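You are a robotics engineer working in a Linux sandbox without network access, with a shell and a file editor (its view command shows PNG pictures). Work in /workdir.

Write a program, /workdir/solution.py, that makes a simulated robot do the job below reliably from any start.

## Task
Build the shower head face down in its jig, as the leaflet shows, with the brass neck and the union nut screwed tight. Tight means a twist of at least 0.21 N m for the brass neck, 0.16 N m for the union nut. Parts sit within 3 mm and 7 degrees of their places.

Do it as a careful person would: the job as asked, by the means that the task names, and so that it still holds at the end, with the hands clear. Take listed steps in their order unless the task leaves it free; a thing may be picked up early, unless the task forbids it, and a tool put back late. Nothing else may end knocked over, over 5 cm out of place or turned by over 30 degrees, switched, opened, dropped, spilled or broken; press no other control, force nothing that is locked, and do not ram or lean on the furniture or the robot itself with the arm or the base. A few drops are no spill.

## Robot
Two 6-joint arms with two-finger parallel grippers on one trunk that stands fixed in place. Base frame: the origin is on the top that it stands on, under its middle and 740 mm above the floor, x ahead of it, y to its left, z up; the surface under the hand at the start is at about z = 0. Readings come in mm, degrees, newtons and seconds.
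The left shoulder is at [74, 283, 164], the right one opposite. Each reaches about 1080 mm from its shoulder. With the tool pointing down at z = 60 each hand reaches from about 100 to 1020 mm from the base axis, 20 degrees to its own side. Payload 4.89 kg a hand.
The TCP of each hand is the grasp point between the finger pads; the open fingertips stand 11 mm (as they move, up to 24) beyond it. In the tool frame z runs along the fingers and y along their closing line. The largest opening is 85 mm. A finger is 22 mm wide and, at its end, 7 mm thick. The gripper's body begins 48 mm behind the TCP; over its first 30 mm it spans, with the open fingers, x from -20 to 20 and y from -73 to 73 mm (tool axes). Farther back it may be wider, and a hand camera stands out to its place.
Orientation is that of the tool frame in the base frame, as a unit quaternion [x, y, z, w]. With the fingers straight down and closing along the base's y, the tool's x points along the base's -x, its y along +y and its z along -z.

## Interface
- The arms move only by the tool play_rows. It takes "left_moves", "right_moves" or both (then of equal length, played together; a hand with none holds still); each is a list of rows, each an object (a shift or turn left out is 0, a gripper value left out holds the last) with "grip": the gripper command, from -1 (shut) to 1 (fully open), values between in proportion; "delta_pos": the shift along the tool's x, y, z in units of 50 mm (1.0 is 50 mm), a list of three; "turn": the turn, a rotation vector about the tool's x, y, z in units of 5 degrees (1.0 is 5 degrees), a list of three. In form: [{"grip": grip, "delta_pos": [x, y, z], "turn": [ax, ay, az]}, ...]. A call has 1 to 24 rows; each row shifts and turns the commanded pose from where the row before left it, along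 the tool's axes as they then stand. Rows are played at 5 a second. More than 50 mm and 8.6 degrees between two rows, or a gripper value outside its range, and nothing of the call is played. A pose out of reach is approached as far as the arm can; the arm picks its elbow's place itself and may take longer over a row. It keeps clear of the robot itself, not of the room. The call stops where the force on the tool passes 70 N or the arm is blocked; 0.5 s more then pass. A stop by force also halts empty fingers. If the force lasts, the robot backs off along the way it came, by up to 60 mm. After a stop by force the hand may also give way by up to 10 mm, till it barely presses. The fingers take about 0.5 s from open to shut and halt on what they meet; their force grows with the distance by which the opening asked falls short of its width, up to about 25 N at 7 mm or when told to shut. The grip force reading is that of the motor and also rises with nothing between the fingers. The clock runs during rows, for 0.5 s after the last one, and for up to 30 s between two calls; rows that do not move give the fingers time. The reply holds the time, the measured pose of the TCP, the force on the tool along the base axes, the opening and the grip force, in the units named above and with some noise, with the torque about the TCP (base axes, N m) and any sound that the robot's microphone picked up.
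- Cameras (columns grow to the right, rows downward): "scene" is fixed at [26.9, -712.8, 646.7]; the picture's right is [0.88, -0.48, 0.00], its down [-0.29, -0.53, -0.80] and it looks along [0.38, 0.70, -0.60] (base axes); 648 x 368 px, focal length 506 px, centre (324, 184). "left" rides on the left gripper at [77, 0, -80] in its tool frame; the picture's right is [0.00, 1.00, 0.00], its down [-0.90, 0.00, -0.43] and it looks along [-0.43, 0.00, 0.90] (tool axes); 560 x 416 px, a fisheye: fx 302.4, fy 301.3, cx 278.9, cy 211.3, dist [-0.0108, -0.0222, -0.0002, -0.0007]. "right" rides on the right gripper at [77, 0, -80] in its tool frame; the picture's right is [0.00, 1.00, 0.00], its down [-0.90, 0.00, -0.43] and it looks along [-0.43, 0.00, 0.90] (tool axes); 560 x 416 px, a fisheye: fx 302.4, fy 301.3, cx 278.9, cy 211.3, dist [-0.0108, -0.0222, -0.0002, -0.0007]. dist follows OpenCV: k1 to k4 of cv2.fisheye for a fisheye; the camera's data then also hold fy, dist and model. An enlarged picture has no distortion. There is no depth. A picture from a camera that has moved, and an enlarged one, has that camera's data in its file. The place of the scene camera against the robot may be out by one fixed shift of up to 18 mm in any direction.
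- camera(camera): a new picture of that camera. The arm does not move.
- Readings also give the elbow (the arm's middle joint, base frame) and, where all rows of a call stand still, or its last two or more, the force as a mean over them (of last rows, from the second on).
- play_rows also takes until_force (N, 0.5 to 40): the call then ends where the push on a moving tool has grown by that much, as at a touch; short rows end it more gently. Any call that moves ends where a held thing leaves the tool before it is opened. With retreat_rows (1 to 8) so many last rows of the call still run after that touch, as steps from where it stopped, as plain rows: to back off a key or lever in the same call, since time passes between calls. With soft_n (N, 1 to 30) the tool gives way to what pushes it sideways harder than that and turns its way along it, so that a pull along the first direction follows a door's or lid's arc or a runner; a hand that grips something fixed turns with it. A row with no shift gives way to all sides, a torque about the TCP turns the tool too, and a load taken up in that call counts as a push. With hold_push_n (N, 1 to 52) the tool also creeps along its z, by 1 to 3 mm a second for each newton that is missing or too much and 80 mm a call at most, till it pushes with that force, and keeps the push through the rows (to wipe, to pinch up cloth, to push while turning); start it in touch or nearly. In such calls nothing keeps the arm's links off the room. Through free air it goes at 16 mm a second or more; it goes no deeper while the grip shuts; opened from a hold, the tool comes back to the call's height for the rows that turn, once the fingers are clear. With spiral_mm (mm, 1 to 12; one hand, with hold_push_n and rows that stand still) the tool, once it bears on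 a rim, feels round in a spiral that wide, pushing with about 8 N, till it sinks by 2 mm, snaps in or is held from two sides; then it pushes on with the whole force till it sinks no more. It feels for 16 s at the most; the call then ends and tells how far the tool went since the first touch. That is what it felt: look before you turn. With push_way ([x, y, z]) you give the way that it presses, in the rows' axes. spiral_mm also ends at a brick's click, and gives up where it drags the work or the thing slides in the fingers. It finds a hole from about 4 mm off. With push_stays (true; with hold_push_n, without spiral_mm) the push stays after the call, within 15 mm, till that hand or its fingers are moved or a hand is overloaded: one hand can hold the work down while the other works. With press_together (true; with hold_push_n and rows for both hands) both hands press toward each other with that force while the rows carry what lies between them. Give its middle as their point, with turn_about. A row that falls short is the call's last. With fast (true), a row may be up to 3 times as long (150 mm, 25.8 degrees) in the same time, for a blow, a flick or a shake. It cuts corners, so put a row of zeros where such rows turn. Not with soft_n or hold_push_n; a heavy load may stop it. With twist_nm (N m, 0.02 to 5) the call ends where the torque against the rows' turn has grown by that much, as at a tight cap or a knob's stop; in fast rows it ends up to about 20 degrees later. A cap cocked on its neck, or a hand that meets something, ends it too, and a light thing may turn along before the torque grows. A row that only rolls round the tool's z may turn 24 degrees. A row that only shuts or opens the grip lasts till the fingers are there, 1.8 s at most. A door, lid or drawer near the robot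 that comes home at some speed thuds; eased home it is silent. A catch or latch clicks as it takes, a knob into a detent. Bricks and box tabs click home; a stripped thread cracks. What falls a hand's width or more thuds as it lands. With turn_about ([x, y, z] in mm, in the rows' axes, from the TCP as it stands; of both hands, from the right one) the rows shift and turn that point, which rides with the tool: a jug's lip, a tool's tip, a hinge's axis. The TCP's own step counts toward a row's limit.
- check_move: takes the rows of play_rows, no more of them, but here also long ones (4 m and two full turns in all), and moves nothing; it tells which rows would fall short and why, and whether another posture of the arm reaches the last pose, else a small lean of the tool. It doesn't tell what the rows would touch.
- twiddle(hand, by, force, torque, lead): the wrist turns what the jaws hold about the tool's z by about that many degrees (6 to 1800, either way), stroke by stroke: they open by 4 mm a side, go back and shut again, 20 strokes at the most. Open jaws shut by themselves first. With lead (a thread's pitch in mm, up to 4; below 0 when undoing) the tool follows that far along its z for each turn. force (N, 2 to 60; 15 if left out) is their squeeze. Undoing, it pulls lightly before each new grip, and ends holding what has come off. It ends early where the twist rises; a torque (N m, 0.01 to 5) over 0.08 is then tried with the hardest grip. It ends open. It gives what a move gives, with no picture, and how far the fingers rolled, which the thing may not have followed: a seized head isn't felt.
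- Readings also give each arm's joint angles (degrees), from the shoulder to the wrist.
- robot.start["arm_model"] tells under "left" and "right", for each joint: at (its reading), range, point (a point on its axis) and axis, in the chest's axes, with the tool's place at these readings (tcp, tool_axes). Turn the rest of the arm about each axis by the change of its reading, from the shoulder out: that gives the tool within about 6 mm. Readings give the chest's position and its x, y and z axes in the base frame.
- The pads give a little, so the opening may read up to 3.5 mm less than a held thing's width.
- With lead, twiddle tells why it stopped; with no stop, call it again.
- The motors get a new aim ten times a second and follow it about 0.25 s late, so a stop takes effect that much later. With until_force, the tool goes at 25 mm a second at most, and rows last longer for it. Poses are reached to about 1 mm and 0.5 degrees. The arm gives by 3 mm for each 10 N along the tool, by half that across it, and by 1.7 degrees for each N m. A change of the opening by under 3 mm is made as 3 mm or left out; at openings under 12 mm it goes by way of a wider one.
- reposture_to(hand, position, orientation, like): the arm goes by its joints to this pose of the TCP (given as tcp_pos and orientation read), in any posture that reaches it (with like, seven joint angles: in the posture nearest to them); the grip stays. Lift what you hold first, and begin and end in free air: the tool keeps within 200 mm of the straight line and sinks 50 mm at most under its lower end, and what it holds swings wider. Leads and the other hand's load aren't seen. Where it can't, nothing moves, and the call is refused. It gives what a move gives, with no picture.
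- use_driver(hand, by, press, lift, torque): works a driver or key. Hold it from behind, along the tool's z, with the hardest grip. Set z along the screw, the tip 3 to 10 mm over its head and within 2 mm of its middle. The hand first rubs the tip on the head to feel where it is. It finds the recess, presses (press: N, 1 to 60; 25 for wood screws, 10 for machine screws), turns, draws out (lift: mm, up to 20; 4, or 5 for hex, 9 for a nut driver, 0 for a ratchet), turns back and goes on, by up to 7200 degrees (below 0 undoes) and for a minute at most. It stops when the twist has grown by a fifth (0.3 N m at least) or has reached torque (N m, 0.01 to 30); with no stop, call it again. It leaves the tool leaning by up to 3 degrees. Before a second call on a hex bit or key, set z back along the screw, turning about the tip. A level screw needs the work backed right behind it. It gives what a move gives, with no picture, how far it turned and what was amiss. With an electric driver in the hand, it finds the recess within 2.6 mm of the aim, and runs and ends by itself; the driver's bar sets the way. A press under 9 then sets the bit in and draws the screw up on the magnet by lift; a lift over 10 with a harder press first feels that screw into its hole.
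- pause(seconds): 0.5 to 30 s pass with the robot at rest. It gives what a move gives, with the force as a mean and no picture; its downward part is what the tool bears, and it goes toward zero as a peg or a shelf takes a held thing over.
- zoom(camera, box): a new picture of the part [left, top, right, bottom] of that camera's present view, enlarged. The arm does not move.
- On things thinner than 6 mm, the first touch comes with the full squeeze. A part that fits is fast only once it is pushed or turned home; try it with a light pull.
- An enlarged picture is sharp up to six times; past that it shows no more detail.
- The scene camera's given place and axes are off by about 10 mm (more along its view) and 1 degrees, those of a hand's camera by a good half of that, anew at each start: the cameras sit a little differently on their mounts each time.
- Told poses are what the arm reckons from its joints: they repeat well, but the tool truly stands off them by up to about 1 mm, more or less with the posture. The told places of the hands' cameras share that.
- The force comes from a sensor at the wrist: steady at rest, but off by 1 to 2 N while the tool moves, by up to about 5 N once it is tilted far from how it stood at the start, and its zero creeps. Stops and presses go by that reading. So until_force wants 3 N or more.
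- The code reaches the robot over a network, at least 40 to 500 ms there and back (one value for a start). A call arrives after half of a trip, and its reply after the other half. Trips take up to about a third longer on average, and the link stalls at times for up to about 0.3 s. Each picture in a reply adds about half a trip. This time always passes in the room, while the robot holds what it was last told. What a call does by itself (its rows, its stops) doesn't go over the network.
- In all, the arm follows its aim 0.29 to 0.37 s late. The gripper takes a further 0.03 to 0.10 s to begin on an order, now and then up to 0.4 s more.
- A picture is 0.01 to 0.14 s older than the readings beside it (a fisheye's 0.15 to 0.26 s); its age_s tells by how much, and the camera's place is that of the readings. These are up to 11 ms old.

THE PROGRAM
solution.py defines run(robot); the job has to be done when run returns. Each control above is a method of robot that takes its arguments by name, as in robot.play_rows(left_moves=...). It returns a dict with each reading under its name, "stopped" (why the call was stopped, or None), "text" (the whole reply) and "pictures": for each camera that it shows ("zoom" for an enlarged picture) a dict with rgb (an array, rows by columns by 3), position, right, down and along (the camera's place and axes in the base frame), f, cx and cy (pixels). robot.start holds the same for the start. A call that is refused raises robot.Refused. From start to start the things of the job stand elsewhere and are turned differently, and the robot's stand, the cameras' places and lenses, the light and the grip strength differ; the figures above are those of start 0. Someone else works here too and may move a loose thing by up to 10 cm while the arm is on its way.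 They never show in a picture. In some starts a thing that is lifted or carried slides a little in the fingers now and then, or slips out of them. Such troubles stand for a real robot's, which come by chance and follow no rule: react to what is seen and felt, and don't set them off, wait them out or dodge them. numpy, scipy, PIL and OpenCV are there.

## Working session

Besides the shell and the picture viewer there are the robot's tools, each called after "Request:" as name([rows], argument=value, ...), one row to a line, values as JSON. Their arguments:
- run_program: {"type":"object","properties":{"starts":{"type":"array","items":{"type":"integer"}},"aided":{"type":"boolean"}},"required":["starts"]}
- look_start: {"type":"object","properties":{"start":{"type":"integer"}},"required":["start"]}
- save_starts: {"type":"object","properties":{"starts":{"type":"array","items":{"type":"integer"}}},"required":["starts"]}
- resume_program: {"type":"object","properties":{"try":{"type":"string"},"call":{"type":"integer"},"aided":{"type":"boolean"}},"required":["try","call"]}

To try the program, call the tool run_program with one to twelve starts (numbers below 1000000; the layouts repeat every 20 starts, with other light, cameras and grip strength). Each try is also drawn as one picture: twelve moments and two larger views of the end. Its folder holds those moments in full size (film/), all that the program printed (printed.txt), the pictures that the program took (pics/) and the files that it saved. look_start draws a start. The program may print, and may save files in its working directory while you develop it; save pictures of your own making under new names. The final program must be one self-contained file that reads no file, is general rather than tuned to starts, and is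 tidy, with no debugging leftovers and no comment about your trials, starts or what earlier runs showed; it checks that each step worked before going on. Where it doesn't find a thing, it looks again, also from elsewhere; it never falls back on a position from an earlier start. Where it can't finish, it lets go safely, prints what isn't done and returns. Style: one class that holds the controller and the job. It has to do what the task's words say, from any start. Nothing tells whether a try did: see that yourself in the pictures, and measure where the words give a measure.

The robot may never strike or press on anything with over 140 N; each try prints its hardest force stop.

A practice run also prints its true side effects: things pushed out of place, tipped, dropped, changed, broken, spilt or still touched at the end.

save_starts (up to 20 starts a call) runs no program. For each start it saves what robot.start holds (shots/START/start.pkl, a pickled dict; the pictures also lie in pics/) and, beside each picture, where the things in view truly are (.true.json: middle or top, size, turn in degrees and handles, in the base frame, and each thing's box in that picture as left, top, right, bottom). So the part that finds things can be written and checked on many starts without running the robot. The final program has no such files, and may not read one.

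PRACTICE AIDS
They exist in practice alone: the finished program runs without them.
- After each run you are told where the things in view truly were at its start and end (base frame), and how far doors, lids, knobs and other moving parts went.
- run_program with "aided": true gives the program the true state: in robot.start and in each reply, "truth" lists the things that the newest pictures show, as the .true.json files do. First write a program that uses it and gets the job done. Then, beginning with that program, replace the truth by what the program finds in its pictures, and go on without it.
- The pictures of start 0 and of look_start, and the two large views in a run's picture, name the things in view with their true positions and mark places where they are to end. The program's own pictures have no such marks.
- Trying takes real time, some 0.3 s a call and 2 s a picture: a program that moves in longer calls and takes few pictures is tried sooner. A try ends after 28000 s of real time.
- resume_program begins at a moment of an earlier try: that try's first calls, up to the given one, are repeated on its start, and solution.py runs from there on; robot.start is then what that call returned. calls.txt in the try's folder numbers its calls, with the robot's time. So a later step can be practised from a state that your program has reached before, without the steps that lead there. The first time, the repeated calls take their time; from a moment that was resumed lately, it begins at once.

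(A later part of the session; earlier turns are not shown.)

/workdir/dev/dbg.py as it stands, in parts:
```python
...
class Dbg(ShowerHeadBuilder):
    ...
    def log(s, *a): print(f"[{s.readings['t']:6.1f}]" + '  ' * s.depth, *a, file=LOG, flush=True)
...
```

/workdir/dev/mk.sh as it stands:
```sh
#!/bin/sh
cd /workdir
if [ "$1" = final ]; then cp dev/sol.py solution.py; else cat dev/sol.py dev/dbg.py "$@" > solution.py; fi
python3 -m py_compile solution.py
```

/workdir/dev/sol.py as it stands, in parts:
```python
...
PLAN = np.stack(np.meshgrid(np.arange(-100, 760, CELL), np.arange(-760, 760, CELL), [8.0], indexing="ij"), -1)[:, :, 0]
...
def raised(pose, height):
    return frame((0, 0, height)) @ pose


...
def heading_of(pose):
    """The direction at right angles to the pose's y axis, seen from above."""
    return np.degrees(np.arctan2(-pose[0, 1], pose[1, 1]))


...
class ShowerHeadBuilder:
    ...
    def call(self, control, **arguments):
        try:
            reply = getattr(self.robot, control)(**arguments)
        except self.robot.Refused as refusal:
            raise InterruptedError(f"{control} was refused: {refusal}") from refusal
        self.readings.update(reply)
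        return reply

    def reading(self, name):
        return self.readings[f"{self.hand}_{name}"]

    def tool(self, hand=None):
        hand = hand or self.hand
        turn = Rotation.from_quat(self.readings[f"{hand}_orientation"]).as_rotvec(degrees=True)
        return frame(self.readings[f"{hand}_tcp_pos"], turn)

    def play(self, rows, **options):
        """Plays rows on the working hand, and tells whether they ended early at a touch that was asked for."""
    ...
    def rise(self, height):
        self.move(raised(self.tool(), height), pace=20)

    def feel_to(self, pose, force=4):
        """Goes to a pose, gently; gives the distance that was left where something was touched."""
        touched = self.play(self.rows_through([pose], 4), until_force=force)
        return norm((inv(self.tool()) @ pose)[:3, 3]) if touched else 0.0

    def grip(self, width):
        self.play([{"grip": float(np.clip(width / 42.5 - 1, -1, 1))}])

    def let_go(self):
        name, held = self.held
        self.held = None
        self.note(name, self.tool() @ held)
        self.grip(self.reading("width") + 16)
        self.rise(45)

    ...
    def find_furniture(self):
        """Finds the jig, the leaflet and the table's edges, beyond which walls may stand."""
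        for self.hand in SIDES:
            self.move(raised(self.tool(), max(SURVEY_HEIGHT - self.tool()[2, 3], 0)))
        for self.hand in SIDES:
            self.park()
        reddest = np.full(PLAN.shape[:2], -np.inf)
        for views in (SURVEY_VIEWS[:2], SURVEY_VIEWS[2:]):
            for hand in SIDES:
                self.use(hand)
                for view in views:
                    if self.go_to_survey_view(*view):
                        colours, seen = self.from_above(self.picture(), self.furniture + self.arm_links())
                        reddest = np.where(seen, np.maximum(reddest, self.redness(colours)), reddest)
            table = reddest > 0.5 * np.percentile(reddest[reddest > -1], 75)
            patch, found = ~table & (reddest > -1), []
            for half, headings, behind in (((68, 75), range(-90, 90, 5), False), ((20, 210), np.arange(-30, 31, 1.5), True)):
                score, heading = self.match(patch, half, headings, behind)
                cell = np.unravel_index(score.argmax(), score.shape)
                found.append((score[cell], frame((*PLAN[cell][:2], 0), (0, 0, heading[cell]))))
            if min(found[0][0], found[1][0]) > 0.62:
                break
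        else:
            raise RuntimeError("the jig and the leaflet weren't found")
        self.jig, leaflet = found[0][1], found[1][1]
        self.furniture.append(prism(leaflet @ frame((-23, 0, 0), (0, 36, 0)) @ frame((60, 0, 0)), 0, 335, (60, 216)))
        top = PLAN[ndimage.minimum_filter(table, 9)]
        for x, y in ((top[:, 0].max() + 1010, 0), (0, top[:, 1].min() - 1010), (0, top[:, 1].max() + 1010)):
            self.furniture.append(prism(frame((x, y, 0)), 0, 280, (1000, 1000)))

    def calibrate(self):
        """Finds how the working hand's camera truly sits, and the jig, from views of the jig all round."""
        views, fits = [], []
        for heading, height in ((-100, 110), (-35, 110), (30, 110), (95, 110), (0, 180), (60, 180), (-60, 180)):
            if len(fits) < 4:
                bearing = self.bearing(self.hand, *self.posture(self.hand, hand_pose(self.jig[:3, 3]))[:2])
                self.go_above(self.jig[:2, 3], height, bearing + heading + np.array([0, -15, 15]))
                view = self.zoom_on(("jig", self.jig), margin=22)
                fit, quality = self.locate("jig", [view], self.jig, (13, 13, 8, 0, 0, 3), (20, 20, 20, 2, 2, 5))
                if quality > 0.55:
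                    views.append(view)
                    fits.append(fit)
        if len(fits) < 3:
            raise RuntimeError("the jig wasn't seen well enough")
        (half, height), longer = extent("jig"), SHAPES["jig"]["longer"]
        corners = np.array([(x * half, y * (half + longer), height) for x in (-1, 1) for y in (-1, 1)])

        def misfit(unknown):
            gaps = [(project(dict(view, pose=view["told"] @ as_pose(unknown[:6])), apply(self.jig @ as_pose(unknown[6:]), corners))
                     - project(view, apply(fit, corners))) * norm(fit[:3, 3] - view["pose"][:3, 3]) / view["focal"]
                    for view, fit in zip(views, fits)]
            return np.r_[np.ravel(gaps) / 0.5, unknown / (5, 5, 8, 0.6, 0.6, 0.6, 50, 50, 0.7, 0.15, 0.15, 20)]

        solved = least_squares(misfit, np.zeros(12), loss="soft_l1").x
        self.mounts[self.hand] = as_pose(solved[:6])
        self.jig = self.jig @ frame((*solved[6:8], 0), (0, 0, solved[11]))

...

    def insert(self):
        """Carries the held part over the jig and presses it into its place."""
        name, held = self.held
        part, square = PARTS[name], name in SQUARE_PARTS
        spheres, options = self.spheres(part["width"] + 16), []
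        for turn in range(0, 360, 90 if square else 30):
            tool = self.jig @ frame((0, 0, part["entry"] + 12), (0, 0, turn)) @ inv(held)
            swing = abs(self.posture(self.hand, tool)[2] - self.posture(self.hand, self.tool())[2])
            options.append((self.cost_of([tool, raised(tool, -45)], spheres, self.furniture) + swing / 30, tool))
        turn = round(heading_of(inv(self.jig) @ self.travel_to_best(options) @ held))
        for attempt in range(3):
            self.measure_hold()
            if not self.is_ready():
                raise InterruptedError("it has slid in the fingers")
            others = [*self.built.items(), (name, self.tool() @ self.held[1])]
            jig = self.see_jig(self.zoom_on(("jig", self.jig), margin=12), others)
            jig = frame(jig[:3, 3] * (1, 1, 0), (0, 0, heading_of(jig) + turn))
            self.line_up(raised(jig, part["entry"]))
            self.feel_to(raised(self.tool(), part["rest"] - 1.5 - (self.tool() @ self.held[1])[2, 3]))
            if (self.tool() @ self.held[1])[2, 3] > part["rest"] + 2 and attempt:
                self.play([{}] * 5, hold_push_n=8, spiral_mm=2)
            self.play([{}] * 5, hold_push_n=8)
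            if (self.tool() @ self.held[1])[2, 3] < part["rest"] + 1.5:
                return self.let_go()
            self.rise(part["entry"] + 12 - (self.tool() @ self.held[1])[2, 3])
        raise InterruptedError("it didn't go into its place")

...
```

```bash
cd /workdir; cut -c1-210 runs/019_start1/log.txt
```

```text
[   0.0] find_furniture right
[  41.0]   -> [324.  -2.   0.] h-0.0 t0.0 [635.6 -65.7] [1768.    0.] [    0. -1694.] [   0. 1768.]
[  41.0] calibrate right
[  50.5]   fit#0 jig q0.99 [330.8  -1.7  -5.5] h0.3 t0.9 d [ 6.8  0.3 -5.5] 
[  55.1]   fit#1 jig q0.90 [332.7  -0.3  -5.6] h0.3 t0.9 d [ 8.7  1.7 -5.6] 
[  58.8]   fit#2 jig q0.99 [332.6   1.1  -5.5] h0.3 t1.0 d [ 8.6  3.1 -5.5] 
[  63.4]   fit#3 jig q0.99 [330.8   2.7  -5.6] h0.3 t1.0 d [ 6.8  4.7 -5.6] 
[  63.4]   -> [ 1.4 -2.5 -5.9 -0.9  0.  -0. ] [330.5   0.4   0. ] h0.3 t0.0
[  72.1] calibrate left
[  79.8]   fit#4 jig q0.99 [331.4   1.1 -15.7] h0.3 t1.0 d [  0.9   0.7 -15.7] 
[  84.5]   fit#5 jig q0.99 [330.2   2.2 -15.6] h0.3 t1.0 d [ -0.3   1.8 -15.6] 
[  88.3]   fit#6 jig q0.98 [328.7   1.9 -15.7] h0.2 t1.0 d [ -1.8   1.5 -15.7] 
[  92.9]   fit#7 jig q0.99 [327.9   0.2 -15.6] h0.3 t1.0 d [ -2.7  -0.2 -15.6] 
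[  92.9]   -> [ -3.9   6.4 -13.5  -0.4   0.7   0.3] [329.8   0.4   0. ] h0.3 t0.0
[  92.9] survey left
[ 101.4]   scan left
[ 101.4]     id#9 [ 305.  -171.6   -0.1] h24.4 t0.1 mat:0.91 plate:0.52 cover:0.33
[ 101.4]     id#13 [464.  378.4  -1.2] h7.5 t0.2 cover:0.86 plate:0.26 mat:0.19
[ 101.4]     id#15 [171.3  81.7   0. ] h62.6 t0.0 mat:0.37 cover:0.34 plate:0.32
[ 101.4]     id#21 [514.6 697.6   0. ] h0.0 t0.0 strainer:0.29 nut:0.27 limiter:0.26 neck:0.26 ball:0.24
[ 101.4]     id#22 [ 301.  -290.2    0.2] h0.0 t0.0 neck:0.67 nut:0.38 strainer:0.35 ball:0.34 limiter:0.33
[ 101.4]     id#30 [426.2 -83.7  -0.9] h-0.0 t0.1 nut:0.84 limiter:0.29 strainer:0.26 ball:0.22 neck:0.20
[ 101.4]     id#35 [486.6 682.5   0. ] h0.0 t0.0 nut:0.22 neck:0.19 ball:0.18 strainer:0.16 limiter:0.15
[ 101.4]     id#40 [231.5  52.1   0. ] h0.0 t0.0 nut:0.08 strainer:0.07 limiter:0.07 neck:0.07 ball:0.06
[ 101.4]     id#44 [145.5 353.9   0. ] h-0.0 t0.0 ball:0.18 nut:0.16 strainer:0.16 neck:0.15 limiter:0.15
[ 101.4]     id#48 [ 628.4 -613.8   -0. ] h0.0 t0.0 limiter:0.07 neck:0.06 nut:0.06 ball:0.06 strainer:0.05
[ 114.8]   scan left
[ 114.8]     id#52 [159.1  76.   -0.5] h62.7 t0.1 plate:0.80 mat:0.57 cover:0.40
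[ 114.8]     id#55 [159.1  76.   -0.5] h62.6 t0.0 plate:0.79 mat:0.58 cover:0.48
[ 114.8]     id#60 [115.7 723.4   0. ] h31.0 t0.0 cover:0.20 plate:0.16 mat:0.13
[ 114.8]     id#65 [144.  269.6   0. ] h-0.0 t0.0 strainer:0.10 limiter:0.10 ball:0.09 neck:0.09 nut:0.09
[ 114.8]     id#68 [415.  130.5  -0.2] h-0.0 t0.2 ball:0.70 strainer:0.41 limiter:0.33 nut:0.31 neck:0.24
[ 114.8]     id#73 [151.1 343.3  -0. ] h0.0 t0.0 ball:0.10 nut:0.09 neck:0.09 limiter:0.08 strainer:0.08
[ 114.8]     id#77 [238.4 -20.   -0. ] h-0.0 t0.1 limiter:0.79 strainer:0.51 neck:0.26 nut:0.21 ball:0.21
[ 114.8]     id#83 [113.2 678.   -0. ] h-0.0 t0.0 ball:0.18 nut:0.11 strainer:0.11 neck:0.10 limiter:0.08
[ 114.8]     id#90 [ 444.1 -164.1   -0. ] h0.0 t0.1 strainer:0.80 limiter:0.48 neck:0.24 ball:0.20 nut:0.19
[ 114.8]     id#91 [82.7 21.   0. ] h0.0 t0.0 neck:0.10 nut:0.09 strainer:0.08 ball:0.08 limiter:0.08
[ 114.8]   -> mat(305,-172 t0 q0.91) cover(464,378 t0 q0.86) neck(301,-290 t0 q0.67) nut(426,-84 t0 q0.84) plate(159,76 t0 q0.80) ball(415,131 t0 q0.70) limiter(238,-20 t0 q0.79) strainer(444,-164 t0 q0.80)
[ 114.8] take left plate
[ 131.9]   fit#96 plate q0.84 [158.8  78.8  -0.4] h62.5 t0.1 d [-0.3  2.8 -0.4] TRUE [159.0, 78.0, 19.0] z[0.0, 39.0] y152.0 t0
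[ 136.6]   play_rows {'until_force': 4} tcp[158.8  78.6  36. ] F [0.2, -0.2, 0.2] M [0.01, 0.04, 0.01] w 39.9 
[ 139.3]   fit#97 plate q0.83 [159.   79.3  19.5] h62.6 t0.1 d [0.2 0.1 0.2] TRUE [159.0, 79.0, 39.0] z[20.0, 58.0] y152.0 t0
[ 139.3]   -> w18.2 held [  0.3   0.5 -36.4   0.   -0.4  90. ] lean0 head-27
[ 139.3] insert left
[ 144.6]   fit#98 plate q0.80 [329.3   0.3  28.9] h90.0 t0.1 d [-0.   0.2 -0.3] TRUE [329.0, -1.0, 48.0] z[29.0, 68.0] y180.0 t0
[ 144.6]   fit#99 jig q0.97 [330.    0.7  -0. ] h0.3 t0.1 d [ 0.2  0.3 -0. ] 
[ 153.2]   play_rows {'until_force': 4} [330.4   0.4  11.8] h89.9 t0.0 F [0.3, 0.2, 0.0] M [-0.05, 0.06, 0.01] w 18.2 stopped in row 3 (left hand): the force on the tool changed by as much as was asked; the com
[ 155.2]   play_rows {'hold_push_n': 8} [330.1   0.1  11.8] h90.0 t0.2 F [-1.3, 1.3, 6.5] M [0.12, 0.07, -0.02] w 18.2 
[ 158.7] inspect left plate
[ 162.5]   fit#100 jig q0.85 [329.8   0.4  -0.3] h0.3 t0.1 d [ 0.1 -0.  -0.3] 
[ 168.3]   fit#101 jig q0.91 [329.7   0.3  -0.3] h0.3 t0.1 d [-0.  -0.1 -0.3] 
[ 168.3]   fit#102 plate q0.78 [330.   -0.2  11.6] h0.1 t0.1 d [ 0.2 -0.6 -0.4] TRUE [330.0, -1.0, 31.0] z[12.0, 51.0] y180.0 t0
[ 168.3] take left mat
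[ 183.8]   fit#103 mat q0.86 [ 305.2 -171.6   -0. ] h24.4 t0.1 d [ 0.2  0.  -0. ] TRUE [305.0, -172.0, 7.0] z[0.0, 14.0] y114.0 t0
[ 188.5]   play_rows {'until_force': 4} tcp[ 305.5 -171.4   28. ] F [0.5, 0.1, 0.3] M [0.0, 0.09, 0.0] w 50.2 
[ 192.0]   fit#104 mat q0.74 [ 305.7 -171.5   19.2] h24.4 t0.4 d [ 0.4 -0.  -0.7] TRUE [305.0, -172.0, 27.0] z[20.0, 34.0] y114.0 t0
[ 192.0]   -> w28.1 held [ -0.1  -0.4 -29.2  -0.1  -0.3  -0. ] lean-0 head24
[ 192.0] insert right
[ 196.9]   fit#105 mat q0.76 [329.4   0.6  62.8] h0.5 t0.6 d [-0.3  0.   0.6] TRUE [329.0, 0.0, 70.0] z[62.0, 78.0] y90.0 t1
[ 196.9]   fit#106 jig q0.97 [330.4   0.1   0. ] h0.3 t0.1 d [ 0.7 -0.3  0. ] 
[ 206.5]   play_rows {'until_force': 4} [330.8  -0.4  48.7] h0.2 t0.3 F [0.2, 0.2, -0.4] M [-0.01, 0.04, 0.0] w 29.7 stopped in row 3 (right hand): the force on the tool changed by as much as was asked; the com
[ 208.5]   play_rows {'hold_push_n': 8} [330.6  -0.3  35.3] h0.2 t0.3 F [0.5, 0.2, 0.3] M [-0.01, 0.08, 0.01] w 30.0 
[ 210.1]   fit#107 mat q0.77 [330.1  -0.1  62.6] h-0.1 t0.4 d [0.1 0.5 0.5] TRUE [330.0, 0.0, 70.0] z[62.0, 77.0] y90.0 t1
[ 210.1]   fit#108 jig q0.97 [330.6   0.4   0.1] h0.3 t0.1 d [ 0.8 -0.   0.1] 
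[ 220.5]   play_rows {'until_force': 4} [330.2   0.6  15.1] h0.4 t0.2 F [0.0, 0.2, 1.3] M [-0.05, 0.11, -0.01] w 30.0 stopped in row 11 (right hand): the force on the tool changed by as much as was asked; the c
[ 222.4]   play_rows {'hold_push_n': 8} [330.6   1.   15. ] h0.4 t0.2 F [0.9, 1.0, 5.0] M [-0.16, 0.01, 0.09] w 30.0 
[ 226.0] inspect right mat
[ 229.6]   fit#109 jig q0.94 [330.5   0.3   0.1] h0.3 t0.1 d [ 0.7 -0.1  0.1] 
[ 235.4]   fit#110 jig q0.80 [330.5   0.3  -0.2] h0.3 t0.1 d [ 0.8 -0.1 -0.2] 
[ 235.4]   fit#111 mat q0.87 [329.7   0.8  14.5] h0.4 t0.1 d [-0.1  0.4 -0.5] TRUE [330.0, 0.0, 22.0] z[15.0, 29.0] y90.0 t0
[ 235.4] take right cover
[ 250.9]   fit#112 cover q0.84 [466.9 376.6  -0.6] h7.5 t0.0 d [ 2.9 -1.8 -0.6] TRUE [467.0, 376.0, 11.0] z[0.0, 22.0] y7.0 t0
[ 255.6]   play_rows {'until_force': 4} tcp[467.4 376.5  29.6] F [-0.1, 0.4, 0.7] M [-0.07, -0.02, 0.02] w 70.3 
[ 259.0]   fit#113 cover q0.81 [466.1 376.8  19.3] h7.4 t0.1 d [-0.   0.2  0.4] TRUE [466.0, 377.0, 31.0] z[20.0, 42.0] y7.0 t0
[ 259.0]   -> w47.9 held [ -0.7   0.3 -30.9  -0.4   0.   -0.3] lean-0 head8
[ 259.0] insert left
[ 267.4]   fit#114 cover q0.77 [328.2   0.9  64.7] h-0.0 t0.3 d [-0.6  0.3  0.8] TRUE [329.0, 0.0, 76.0] z[64.0, 87.0] y0.0 t0
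[ 267.4]   fit#115 jig q0.96 [329.8   0.6  -0.1] h0.3 t0.0 d [ 0.1  0.2 -0.1] 
[ 281.7]   play_rows {'until_force': 4} [329.9   0.3  38. ] h-0.0 t0.2 F [0.0, 0.4, -0.9] M [-0.06, -0.01, 0.01] w 47.9 stopped in row 6 (left hand): the force on the tool changed by as much as was asked; the c
[ 283.7]   play_rows {'hold_push_n': 8} [330.1   0.3  24.2] h-0.0 t0.2 F [-0.5, 0.4, -0.3] M [-0.07, -0.07, 0.03] w 47.9 
[ 285.2]   fit#116 cover q0.77 [329.9   0.1  62.1] h0.0 t0.3 d [ 0.1 -0.4 -0.5] TRUE [330.0, -1.0, 73.0] z[62.0, 84.0] y0.0 t0
[ 285.2]   fit#117 jig q0.92 [329.9   0.6  -0. ] h0.3 t0.0 d [ 0.1  0.2 -0. ] 
[ 298.9]   play_rows {'until_force': 4} [329.8   0.8  20.2] h0.0 t0.3 F [-0.5, 0.5, 1.0] M [-0.16, -0.07, 0.01] w 47.9 
[ 300.9]   play_rows {'hold_push_n': 8} [329.9   0.6  20. ] h0.0 t0.3 F [-2.0, 3.0, 8.5] M [-0.26, -0.02, 0.0] w 47.9 
[ 304.5] inspect left cover
[ 308.0]   fit#118 jig q0.75 [329.9   0.4  -0.4] h0.3 t0.1 d [ 0.1 -0.  -0.4] 
[ 313.9]   fit#119 jig q0.94 [329.6   0.6  -0.4] h0.3 t0.1 d [-0.1  0.2 -0.4] 
[ 313.9]   fit#120 cover q0.76 [330.    0.5  19.9] h0.1 t0.1 d [ 0.2  0.1 -0.4] TRUE [330.0, 0.0, 31.0] z[20.0, 42.0] y0.0 t0
[ 313.9] take left neck
[ 329.4]   fit#121 neck q0.82 [ 300.  -290.6    0.9] h0.0 t0.0 d [-1.  -0.3  0.9] TRUE [300.0, -291.0, 12.0] z[0.0, 23.0] y89.0 t0
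[ 334.1]   play_rows {'until_force': 4} tcp[ 300.1 -290.2   27.3] F [0.4, 0.0, 0.6] M [0.0, 0.07, 0.03] w 53.1 
[ 337.6]   fit#122 neck q0.88 [ 299.6 -290.1   19.8] h0.0 t0.1 d [ 0.2  0.5 -0.2] TRUE [299.0, -290.0, 31.0] z[19.0, 42.0] y89.0 t0
[ 337.6]   -> w32.0 held [  0.2  -0.1 -26.6  -0.3   0.1   0.5] lean0 head-0
[ 337.6] insert right
[ 343.7]   fit#123 neck q0.85 [328.8   0.5  62.1] h30.7 t0.4 d [-0.3 -0.5  0.1] TRUE [329.0, 0.0, 73.0] z[62.0, 85.0] y119.0 t0
[ 343.7]   fit#124 jig q0.92 [330.4   0.2   0.1] h0.3 t0.1 d [ 0.6 -0.2  0.1] 
[ 352.4]   play_rows {'until_force': 4} [330.3   0.   47.2] h30.6 t0.3 F [0.6, -0.6, 1.5] M [0.05, 0.11, 0.01] w 32.0 stopped in row 3 (right hand): the force on the tool changed by as much as was asked; the co
[ 354.4]   play_rows {'hold_push_n': 8} [330.4   0.   47.2] h30.6 t0.3 F [-0.4, -1.4, 6.5] M [0.01, 0.13, 0.01] w 32.0 
[ 357.9] inspect right neck
[ 361.7]   fit#125 jig q0.96 [330.5   0.1  -0.1] h0.3 t0.1 d [ 0.7 -0.3 -0.1] 
[ 367.2]   fit#126 jig q0.99 [330.9   0.1  -0.1] h0.3 t0.1 d [ 1.1 -0.3 -0.1] 
[ 367.2]   fit#127 neck q0.69 [330.2   0.9  46.3] h0.3 t1.0 d [ 0.4  0.5 -0.4] TRUE [330.0, 0.0, 58.0] z[46.0, 69.0] y117.0 t0
[ 367.2] screw right neck
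[ 374.4]   fit#128 jig q0.99 [330.2   0.1   0. ] h0.3 t0.1 d [ 0.5 -0.3  0. ] 
[ 378.7]   play_rows {'until_force': 4} tcp[330.6   0.8  72.6] F [0.4, 0.1, 0.9] M [-0.01, 0.07, 0.02] w 47.9 
[ 430.3]   twiddle {'by': 720, 'force': 20, 'torque': 0.27, 'lead': 1.5} tcp[330.    0.1  69.6] F [0.4, -0.1, 0.6] M [0.03, 0.05, -0.01] w 47.5 
[ 466.9]   twiddle {'by': 720, 'force': 20, 'torque': 0.27, 'lead': 1.5} tcp[329.6   0.   68.2] F [0.5, 0.2, 0.5] M [-0.01, 0.08, -0.01] w 47.5 the twist at the wrist rose to the torque asked for
[ 466.9]   measure_twist right
[ 475.4]     -> 0.590
[ 477.2]   inspect right neck
[ 480.6]     fit#129 jig q0.85 [330.3   0.1  -0. ] h0.3 t0.1 d [ 0.6 -0.3 -0. ] 
[ 486.4]     fit#130 jig q0.99 [330.5   0.2  -0.1] h0.3 t0.1 d [ 0.7 -0.2 -0.1] 
[ 486.4]     fit#131 neck q0.70 [329.9   0.4  41.7] h0.3 t0.6 d [ 0.1  0.  -5. ] TRUE [330.0, 0.0, 53.0] z[42.0, 65.0] y106.0 t0
[ 486.4] take right limiter
[ 496.2]   fit#132 limiter q0.77 [237.6 -18.3   0.2] h-0.0 t0.2 d [-0.9  1.8  0.2] TRUE [237.0, -19.0, 9.0] z[0.0, 17.0] y-48.0 t0
[ 500.9]   play_rows {'until_force': 4} tcp[238.2 -18.   35.1] F [0.2, 0.1, 1.1] M [-0.01, 0.04, 0.01] w 36.0 
[ 503.8]   fit#133 limiter q0.67 [237.5 -18.2  20. ] h0.0 t0.3 d [ 0.4  0.1 -0.1] TRUE [237.0, -18.0, 29.0] z[20.0, 37.0] y-48.0 t0
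[ 503.8]   -> w13.9 held [ -0.2  -0.3 -35.   -0.4   0.3  -0. ] lean0 head-0
[ 503.8] insert right
[ 508.6]   fit#134 limiter q0.65 [330.5   0.5  76.8] h30.1 t0.1 d [-0.3 -0.1 -0.3] TRUE [330.0, 0.0, 86.0] z[77.0, 94.0] y-18.0 t0
[ 508.6]   fit#135 jig q0.96 [330.5   0.3  -0.1] h0.3 t0.1 d [ 0.8 -0.1 -0.1] 
[ 518.5]   play_rows {'until_force': 4} [330.9   0.5  62.9] h30.6 t0.1 F [0.1, 0.1, 1.1] M [-0.03, 0.05, 0.01] w 13.9 stopped in row 4 (right hand): the force on the tool changed by as much as was asked; the co
[ 520.5]   play_rows {'hold_push_n': 8} [330.4   0.5  58.1] h30.6 t0.2 F [0.3, 0.3, 0.8] M [-0.03, 0.05, -0.01] w 13.9 
[ 521.9]   fit#136 limiter q0.66 [330.9   0.8  76.6] h30.1 t0.3 d [ 0.4  0.  -0. ] TRUE [330.0, 0.0, 85.0] z[77.0, 94.0] y-18.0 t1
[ 521.9]   fit#137 jig q0.97 [330.5   0.3  -0.2] h0.3 t0.1 d [ 0.8 -0.1 -0.2] 
[ 536.2]   play_rows {'until_force': 4} [330.1  -0.   55.4] h30.2 t0.4 F [0.5, 0.3, 1.2] M [-0.04, 0.07, 0.02] w 13.9 stopped in row 4 (right hand): the force on the tool changed by as much as was asked; the co
[ 538.2]   play_rows {'hold_push_n': 8} [330.2   0.1  55.4] h30.2 t0.4 F [-0.9, -1.1, 9.0] M [-0.09, 0.12, 0.01] w 13.9 
[ 541.8] inspect right limiter
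[ 545.3]   fit#138 jig q0.95 [330.6   0.3  -0.1] h0.3 t0.1 d [ 0.8 -0.1 -0.1] 
[ 551.0]   fit#139 jig q0.99 [330.5   0.4   0.1] h0.3 t0.1 d [ 0.8 -0.   0.1] 
[ 551.0]   fit#140 limiter q0.77 [329.2   0.1  55.6] h0.3 t1.1 d [-0.6 -0.4 -0.4] TRUE [330.0, 0.0, 64.0] z[56.0, 73.0] y-19.0 t0
[ 551.0] take right ball
[ 567.3]   fit#141 ball q0.62 [414.7 130.7  -1. ] h-0.0 t0.4 d [-0.3  0.2 -1. ] TRUE [415.0, 130.0, 17.0] z[0.0, 33.0] y-176.0 t0
[ 572.0]   play_rows {'until_force': 4} tcp[415.5 130.1  40.1] F [-0.7, 0.4, 0.7] M [-0.05, -0.09, 0.03] w 42.2 
[ 575.0]   fit#142 ball q0.55 [413.7 131.2  19.4] h-0.0 t1.3 d [-0.9  0.4  0.6] TRUE [414.0, 130.0, 36.0] z[20.0, 53.0] y-177.0 t0
[ 575.0]   -> w20.1 held [ -1.6   0.8 -40.7   0.2   1.1  15.4] lean0 head-15
[ 575.0] insert left
[ 579.7]   fit#143 ball q0.51 [330.3  -0.2  81.8] h-29.3 t0.5 d [-0.4  0.2 -2.4] TRUE [331.0, -1.0, 99.0] z[82.0, 115.0] y151.0 t1
[ 579.7]   fit#144 jig q0.98 [329.7   0.5  -0.2] h0.3 t0.1 d [-0.1  0.1 -0.2] 
[ 594.2]   play_rows {'until_force': 4} [329.9   0.8  64.8] h-29.6 t0.4 F [-0.2, 0.4, 1.1] M [-0.09, -0.06, 0.03] w 19.5 stopped in row 4 (left hand): the force on the tool changed by as much as was asked; the 
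[ 596.2]   play_rows {'hold_push_n': 8} [330.1   0.6  64.7] h-29.6 t0.3 F [-1.6, 1.5, 5.9] M [-0.04, -0.03, 0.01] w 19.5 
[ 599.7] inspect left ball
[ 603.1]   fit#145 jig q0.99 [329.6   0.5  -0.1] h0.3 t0.1 d [-0.1  0.1 -0.1] 
[ 608.7]   fit#146 jig q0.99 [329.7   0.5  -0.3] h0.3 t0.1 d [-0.1  0.1 -0.3] 
[ 608.7]   fit#147 ball q0.65 [330.1   0.4  64.5] h0.3 t0.3 d [0.4 0.  0. ] TRUE [330.0, 0.0, 81.0] z[65.0, 98.0] y150.0 t0
[ 608.7] take left nut
[ 625.0]   fit#148 nut q0.89 [426.9 -84.1  -0.7] h-0.0 t0.1 d [ 0.7 -0.4 -0.7] TRUE [426.0, -85.0, 13.0] z[0.0, 25.0] y-130.0 t0
[ 629.5]   play_rows {'until_force': 4} tcp[427.4 -84.2  25.9] F [0.3, 0.4, 1.1] M [-0.04, 0.05, -0.01] w 60.4 
[ 632.8]   fit#149 nut q0.82 [426.6 -84.3  19.7] h-0.0 t0.3 d [ 0.2 -0.2  0.6] TRUE [426.0, -85.0, 33.0] z[20.0, 45.0] y-130.0 t0
[ 632.8]   -> w37.6 held [ -0.1  -0.1 -26.2   0.1  -0.5   0.2] lean0 head-0
[ 632.8] insert right
[ 637.2]   fit#150 nut q0.74 [328.7   0.7 108.1] h30.6 t0.3 d [ 0.1  0.1 -0.8] TRUE [328.0, 0.0, 121.0] z[109.0, 134.0] y-100.0 t0
[ 637.2]   fit#151 jig q0.88 [330.6   0.5  -0.1] h0.3 t0.2 d [ 0.9  0.1 -0.1] 
[ 647.5]   play_rows {'until_force': 4} [330.6   0.6  61.3] h30.5 t0.1 F [0.1, -0.2, 0.9] M [-0.01, 0.0, 0.01] w 37.6 stopped in row 11 (right hand): the force on the tool changed by as much as was asked; the c
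[ 649.5]   play_rows {'hold_push_n': 8} [330.7   0.6  61.3] h30.5 t0.1 F [-0.5, -1.1, 6.2] M [-0.05, 0.09, 0.0] w 37.6 
[ 653.1] inspect right nut
[ 656.6]   fit#152 jig q0.98 [330.4   0.4  -0.2] h0.3 t0.1 d [ 0.6 -0.  -0.2] 
[ 662.6]   fit#153 jig q0.99 [330.7   0.2  -0.1] h0.3 t0.1 d [ 0.9 -0.2 -0.1] 
[ 662.6]   fit#154 nut q0.75 [329.7  -0.4  62. ] h0.3 t0.9 d [-0.  -0.8  0.3] TRUE [330.0, 0.0, 74.0] z[62.0, 87.0] y-100.0 t0
[ 662.6] screw right nut
[ 669.1]   fit#155 jig q0.99 [330.3   0.2  -0. ] h0.3 t0.1 d [ 0.5 -0.2 -0. ] 
[ 673.5]   play_rows {'until_force': 4} tcp[330.3  -0.6  88.8] F [0.3, -0.1, 1.1] M [0.02, 0.06, 0.01] w 54.5 
[ 727.5]   twiddle {'by': 720, 'force': 20, 'torque': 0.22, 'lead': 1.5} tcp[330.5  -0.8  85.7] F [0.2, 0.1, 0.4] M [-0.02, 0.05, -0.01] w 56.8 
[ 764.8]   twiddle {'by': 720, 'force': 20, 'torque': 0.22, 'lead': 1.5} tcp[329.7   0.1  84.4] F [0.7, 0.2, 0.4] M [-0.01, 0.11, 0.0] w 56.8 the twist at the wrist rose to the torque asked for
[ 764.8]   measure_twist right
[ 772.6]     -> 0.260
[ 774.4]   inspect right nut
[ 778.3]     fit#156 jig q0.99 [330.4   0.4  -0. ] h0.3 t0.1 d [ 0.6 -0.1 -0. ] 
[ 783.9]     fit#157 jig q0.99 [330.5   0.5  -0.1] h0.3 t0.1 d [ 0.7  0.1 -0.1] 
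[ 783.9]     fit#158 nut q0.68 [329.1   0.5  57. ] h0.3 t1.5 d [-0.7  0.1 -4.7] TRUE [330.0, 0.0, 70.0] z[57.0, 82.0] y-100.0 t0
[ 783.9] take right strainer
[ 791.9]   fit#159 strainer q0.83 [ 442.7 -163.8    0.1] h0.0 t0.0 d [-1.4  0.3  0.1] TRUE [442.0, -164.0, 10.0] z[0.0, 20.0] y55.0 t0
[ 796.5]   play_rows {'until_force': 4} tcp[ 442.8 -163.1   34. ] F [0.2, 0.3, 0.7] M [-0.04, 0.03, -0.01] w 35.6 
[ 799.4]   fit#160 strainer q0.53 [ 443.  -162.8   20.2] h0.0 t0.8 d [0.3 1.1 0.2] TRUE [442.0, -164.0, 31.0] z[21.0, 41.0] y55.0 t0
[ 799.4]   -> w13.2 held [  0.1   0.2 -33.9   0.4   0.3 -15.1] lean-0 head15
[ 799.4] insert right
[ 804.4]   fit#161 strainer q0.46 [330.4   0.6 108.5] h30.1 t0.1 d [ 0.5 -0.4 -1.1] TRUE [329.0, 0.0, 119.0] z[109.0, 129.0] y85.0 t1
[ 804.4]   fit#162 jig q0.97 [330.6   0.3  -0. ] h0.3 t0.1 d [ 0.8 -0.1 -0. ] 
[ 813.0]   play_rows {'until_force': 4} [330.6  -0.2  90.1] h30.1 t0.1 F [-0.2, 0.2, 1.6] M [-0.05, -0.03, -0.01] w 13.2 stopped in row 3 (right hand): the force on the tool changed by as much as was asked; the
[ 815.0]   play_rows {'hold_push_n': 8} [330.6  -0.   90.1] h30.1 t0.1 F [-1.3, -1.3, 8.9] M [-0.05, 0.07, 0.01] w 13.2 
[ 818.5] inspect right strainer
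[ 822.0]   fit#163 jig q0.99 [330.6   0.1  -0.2] h0.3 t0.1 d [ 0.8 -0.3 -0.2] 
[ 828.0]   fit#164 jig q0.99 [330.5   0.5   0. ] h0.3 t0.1 d [0.8 0.1 0. ] 
[ 828.0]   fit#165 strainer q0.72 [329.4  -0.2  90.6] h0.3 t0.1 d [-0.3 -0.6  0.6] TRUE [330.0, -1.0, 101.0] z[91.0, 111.0] y85.0 t0
[ 828.0] recover right
[ 839.5] end real 878s cpu 19s pics 94
```

View /workdir/runs/019_start1/film.png

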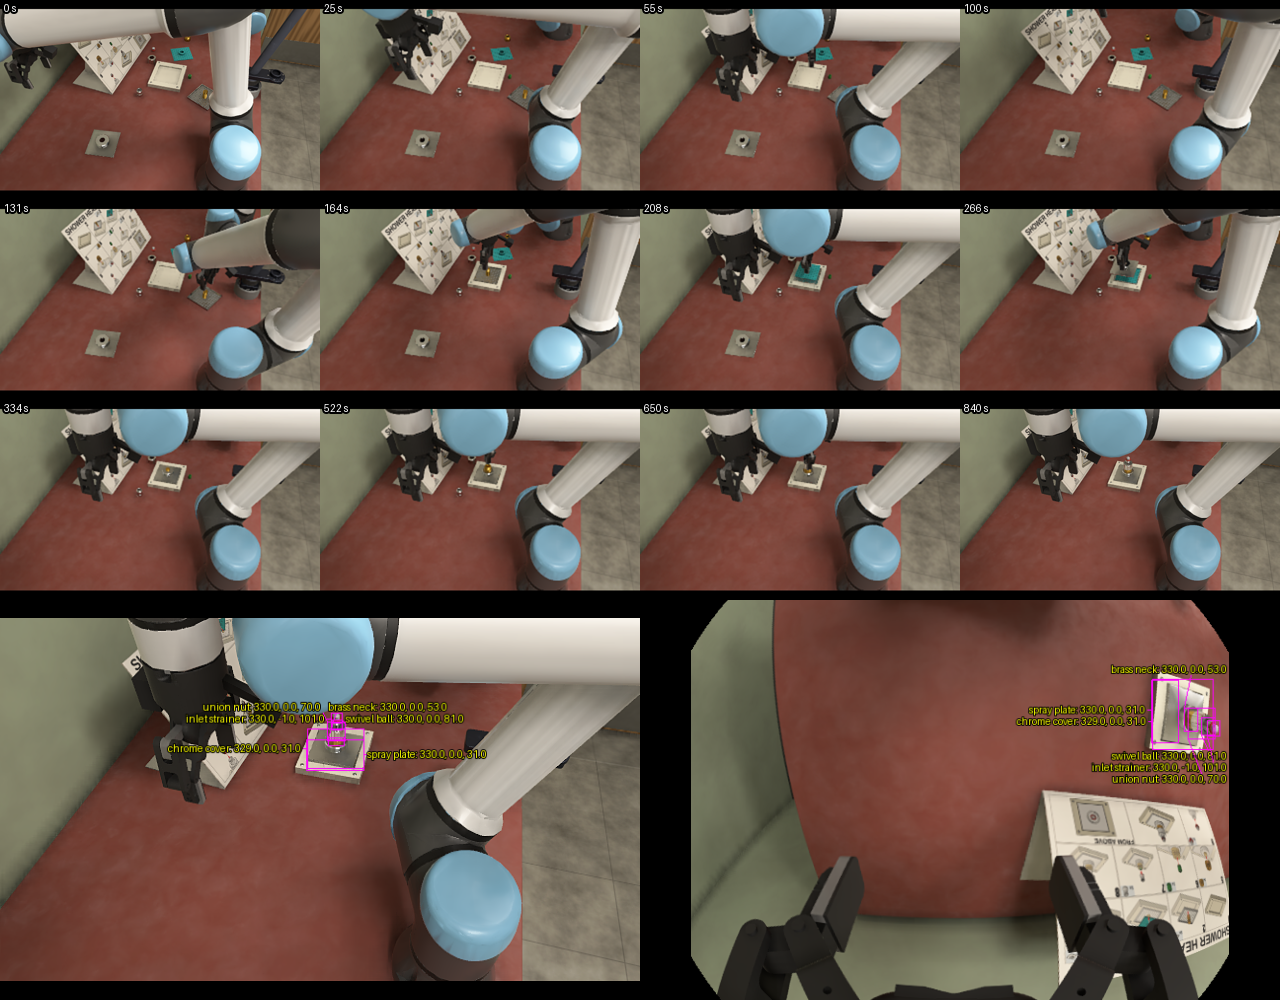

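```bash
cd /workdir; cp dev/sol.py dev/sol_v1.py; grep -n -A14 twiddle runs/019_start1/calls.txt | cut -c1-150 | head -40
cat > dev/m1.py <<'E'
def MAIN(b):
    b.hand='right'; b.call('pause',seconds=.5)
    def tr(n='brass neck'):
        b.zoomed=b.call('zoom',camera='right',box=[230,200,330,300]); t=b.truth[n]; return t['yaw'],t['foot_top_z'],b.truth.get('spray plate',{}).get('yaw')
    b.log('idle',b.reading('moment'),tr())
    b.grip(0); b.play([{}]*3); b.log('shut',b.reading('moment'),b.reading('width'),b.reading('contact_force'))
    for sign,n in ((1,36),(-1,50)):
        for k in range(n):
            b.play([{"turn":[0,0,.2*sign]},{},{}])
            b.log(f'{heading_of(b.tool()):.1f}',b.reading('moment')[2],b.reading('width'),b.reading('contact_force'),tr() if k%6==5 else '')
E
dev/mk.sh dev/m1.py
```

```text
232:232 430.3 s twiddle
233:233 466.9 s twiddle
234-234 468.7 s play_rows
235-235 470.7 s play_rows
236-236 472.4 s play_rows
237-237 474.0 s play_rows
238-238 475.4 s play_rows
239-239 477.2 s play_rows
240-240 478.5 s play_rows
241-241 478.9 s check_move
242-242 480.6 s play_rows
243-243 480.9 s zoom
244-244 481.6 s check_move
245-245 486.4 s play_rows
246-246 486.7 s zoom
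247-247 488.6 s play_rows
--
362:362 727.5 s twiddle
363:363 764.8 s twiddle
364-364 766.4 s play_rows
365-365 768.0 s play_rows
366-366 769.6 s play_rows
367-367 771.2 s play_rows
368-368 772.6 s play_rows
369-369 774.4 s play_rows
370-370 776.0 s play_rows
371-371 776.5 s check_move
372-372 778.3 s play_rows
373-373 778.6 s zoom
374-374 779.2 s check_move
375-375 783.9 s play_rows
376-376 784.2 s zoom
377-377 786.1 s play_rows
```

Request:
resume_program(try="019_start1", call=233, aided=true)

```text
start 1: the program ran to its end; ended at 616 s after 104 calls; force stops 0; side effects: hk neck is still touched; picture: runs/020_start1/film.png
truly, at the start (base frame, mm): spray plate middle [159.0, 78.0, 19.0], turned 152.0 degrees; nozzle mat middle [305.0, -172.0, 7.0], turned 114.0 degrees; chrome cover middle [467.0, 376.0, 11.0], turned 7.0 degrees; flow limiter middle [237.0, -19.0, 9.0], turned -48.0 degrees; swivel ball middle [415.0, 130.0, 17.0], turned -176.0 degrees; inlet strainer middle [442.0, -164.0, 10.0], turned 55.0 degrees; brass neck middle [300.0, -291.0, 12.0], turned 89.0 degrees; union nut middle [426.0, -85.0, 13.0], turned -130.0 degrees; shower head leaflet middle [599.0, -62.0, 133.0], turned -95.0 degrees
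truly, at the end (base frame, mm): spray plate middle [330.0, 0.0, 31.0], turned -179.0 degrees; chrome cover middle [329.0, 0.0, 31.0], turned 1.0 degrees; flow limiter middle [237.0, -19.0, 9.0], turned -48.0 degrees; swivel ball middle [415.0, 130.0, 17.0], turned -176.0 degrees; inlet strainer middle [442.0, -164.0, 10.0], turned 55.0 degrees; brass neck middle [330.0, 0.0, 53.0], turned 109.0 degrees; union nut middle [426.0, -85.0, 13.0], turned -130.0 degrees; shower head leaflet middle [599.0, -62.0, 133.0], turned -95.0 degrees
```

```bash
cd /workdir; d=$(ls -d runs/* | tail -1); echo $d; cut -c9-120 $d/log.txt | paste - - | column -t -s $'\t' | cut -c1-170
```

```text
runs/020_start1bash: column: command not found
```

```bash
cd /workdir; cut -c9-120 runs/020_start1/log.txt | sed 's/\[[-0-9., ]*\] (/(/; s/ \[[-0-9., ]*\] $//' | paste - - - | cut -c1-190
```

```text
 idle (108.0, [42.0, 65.0], -179.0)	 shut [-0.04, 0.06, -0.01] 31.4 [0.3, 0.3, 0.5]	 28.2 0.08 31.4
 27.3 0.05 31.4	 27.0 0.54 31.4	 25.9 0.53 31.7
 25.0 0.5 31.7	 23.7 0.46 31.7 (106.0, [42.0, 65.0], 179.0)	 23.0 0.52 31.7
 22.0 0.5 31.7	 20.7 0.45 31.7	 19.7 0.38 32.0
 18.8 0.4 32.0	 17.8 0.38 32.0 (105.0, [42.0, 65.0], 179.0)	 16.7 0.35 32.0
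 15.6 0.34 32.0	 14.5 0.28 32.0	 13.3 0.27 32.0
 12.7 0.26 32.0	 11.5 0.2 32.0 (105.0, [42.0, 65.0], 179.0)	 10.4 0.22 32.0
 9.6 0.19 31.7	 8.1 0.12 31.7	 7.5 0.1 31.7
 6.4 0.1 31.7	 5.2 0.12 31.7 (105.0, [42.0, 65.0], 179.0)	 4.2 0.07 31.4
 3.4 0.1 31.4	 2.3 0.17 31.4	 1.4 0.24 31.4
 0.6 0.35 31.7	 -0.2 0.44 31.7 (105.0, [42.0, 65.0], 179.0)	 -1.0 0.44 31.7
 -2.2 0.45 31.7	 -3.1 0.51 31.7	 -3.9 0.53 31.7
 -5.3 0.42 31.7	 -6.1 0.46 31.7 (104.0, [42.0, 65.0], 179.0)	 -6.2 0.02 31.7
 -5.3 -0.06 31.7	 -4.2 -0.11 31.7	 -3.4 -0.11 31.7
 -2.2 -0.1 31.7	 -1.3 -0.1 31.7 (106.0, [42.0, 65.0], -179.0)	 -0.2 -0.08 31.7
 0.7 -0.12 31.7	 1.5 -0.2 31.7	 2.5 -0.28 31.7
 3.3 -0.46 31.4	 4.1 -0.5 31.4 (107.0, [42.0, 65.0], -179.0)	 5.0 -0.42 31.4
 6.3 -0.57 31.4	 6.9 -0.44 31.7	 8.1 -0.55 31.7
 8.9 -0.52 31.7	 10.3 -0.42 31.7 (107.0, [42.0, 65.0], -179.0)	 11.3 -0.48 31.7
 12.1 -0.36 31.7	 13.3 -0.36 32.0	 14.4 -0.42 32.0
 15.2 -0.33 32.0	 16.2 -0.26 32.0 (108.0, [42.0, 65.0], -179.0)	 17.2 -0.23 32.0
 18.4 -0.21 32.0	 19.3 -0.3 32.0	 20.6 -0.26 32.0
 21.7 -0.25 32.0	 22.5 -0.17 32.0 (108.0, [42.0, 65.0], -179.0)	 23.5 -0.21 31.7
 25.0 -0.09 31.7	 25.7 -0.13 31.7	 26.8 -0.12 31.7
 27.7 -0.09 31.7	 28.8 -0.07 31.4 (108.0, [42.0, 65.0], -179.0)	 29.8 -0.1 31.4
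 30.6 -0.14 31.4	 31.6 -0.15 31.4	 32.6 -0.33 31.7
 33.4 -0.31 31.7	 34.0 -0.51 31.7 (108.0, [42.0, 65.0], -179.0)	 34.9 -0.47 31.7
 36.3 -0.49 31.7	 37.0 -0.56 31.7	 38.2 -0.4 31.7
 38.9 -0.54 31.7	 40.3 -0.47 31.7 (109.0, [42.0, 65.0], -179.0)	 41.1 -0.45 31.7
 41.9 -0.43 31.7	 end real 335s cpu 1s pics 15	
```

```bash
cd /workdir; python3 - <<'E'
s=open('/workdir/dev/sol.py').read()
old=s[s.index("            self.feel_to(raised(self.tool(), part[\"rest\"] - 1.5"):s.index("        raise InterruptedError(\"it didn't go into its place\")")]
new='''            if self.press_down(part["rest"], feel_round=attempt > 0):
                return self.let_go()
            self.rise(part["entry"] + 12 - self.foot_height())
'''
s=s.replace(old,new)
s=s.replace('''    def insert(self):
''','''    def foot_height(self):
        return (self.tool() @ self.held[1])[2, 3]

    def press_down(self, height, feel_round):
        """Lowers and pushes the held part for as long as it sinks; tells whether its foot came down to this height."""
        for _ in range(6):
            before = self.foot_height()
            self.feel_to(raised(self.tool(), height - 1.5 - before))
            self.play([{}] * 5, hold_push_n=8)
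            if self.foot_height() < height + 1.5:
                return True
            if self.foot_height() > before - 1:
                if not feel_round:
                    break
                self.play([{}] * 5, hold_push_n=10, spiral_mm=2)
                feel_round = False
        return False

    def insert(self):
''')
s=s.replace("unknown / (5, 5, 8, 0.6, 0.6, 0.6, 50, 50, 0.7, 0.15, 0.15, 20)","unknown / (6, 6, 10, 0.7, 0.7, 0.7, 50, 50, 0.7, 0.15, 0.15, 20)")
s=s.replace("(13, 13, 8, 0, 0, 3), (20, 20, 20, 2, 2, 5)","(13, 13, 16, 0, 0, 0), (20, 20, 20, 2, 2, 5)")
s=s.replace('''        top = PLAN[ndimage.minimum_filter(table, 9)]
        for x, y in ((top[:, 0].max() + 1010, 0), (0, top[:, 1].min() - 1010), (0, top[:, 1].max() + 1010)):''','''        labels, _ = ndimage.label(ndimage.minimum_filter(table, 11))
        top = PLAN[labels == np.bincount(labels[labels > 0]).argmax()]
        for x, y in ((top[:, 0].max() + 1010, 0), (0, top[:, 1].min() - 1010), (0, top[:, 1].max() + 1010)):''')
open('/workdir/dev/sol.py','w').write(s)
E
dev/mk.sh
```

```text
(no output)
```

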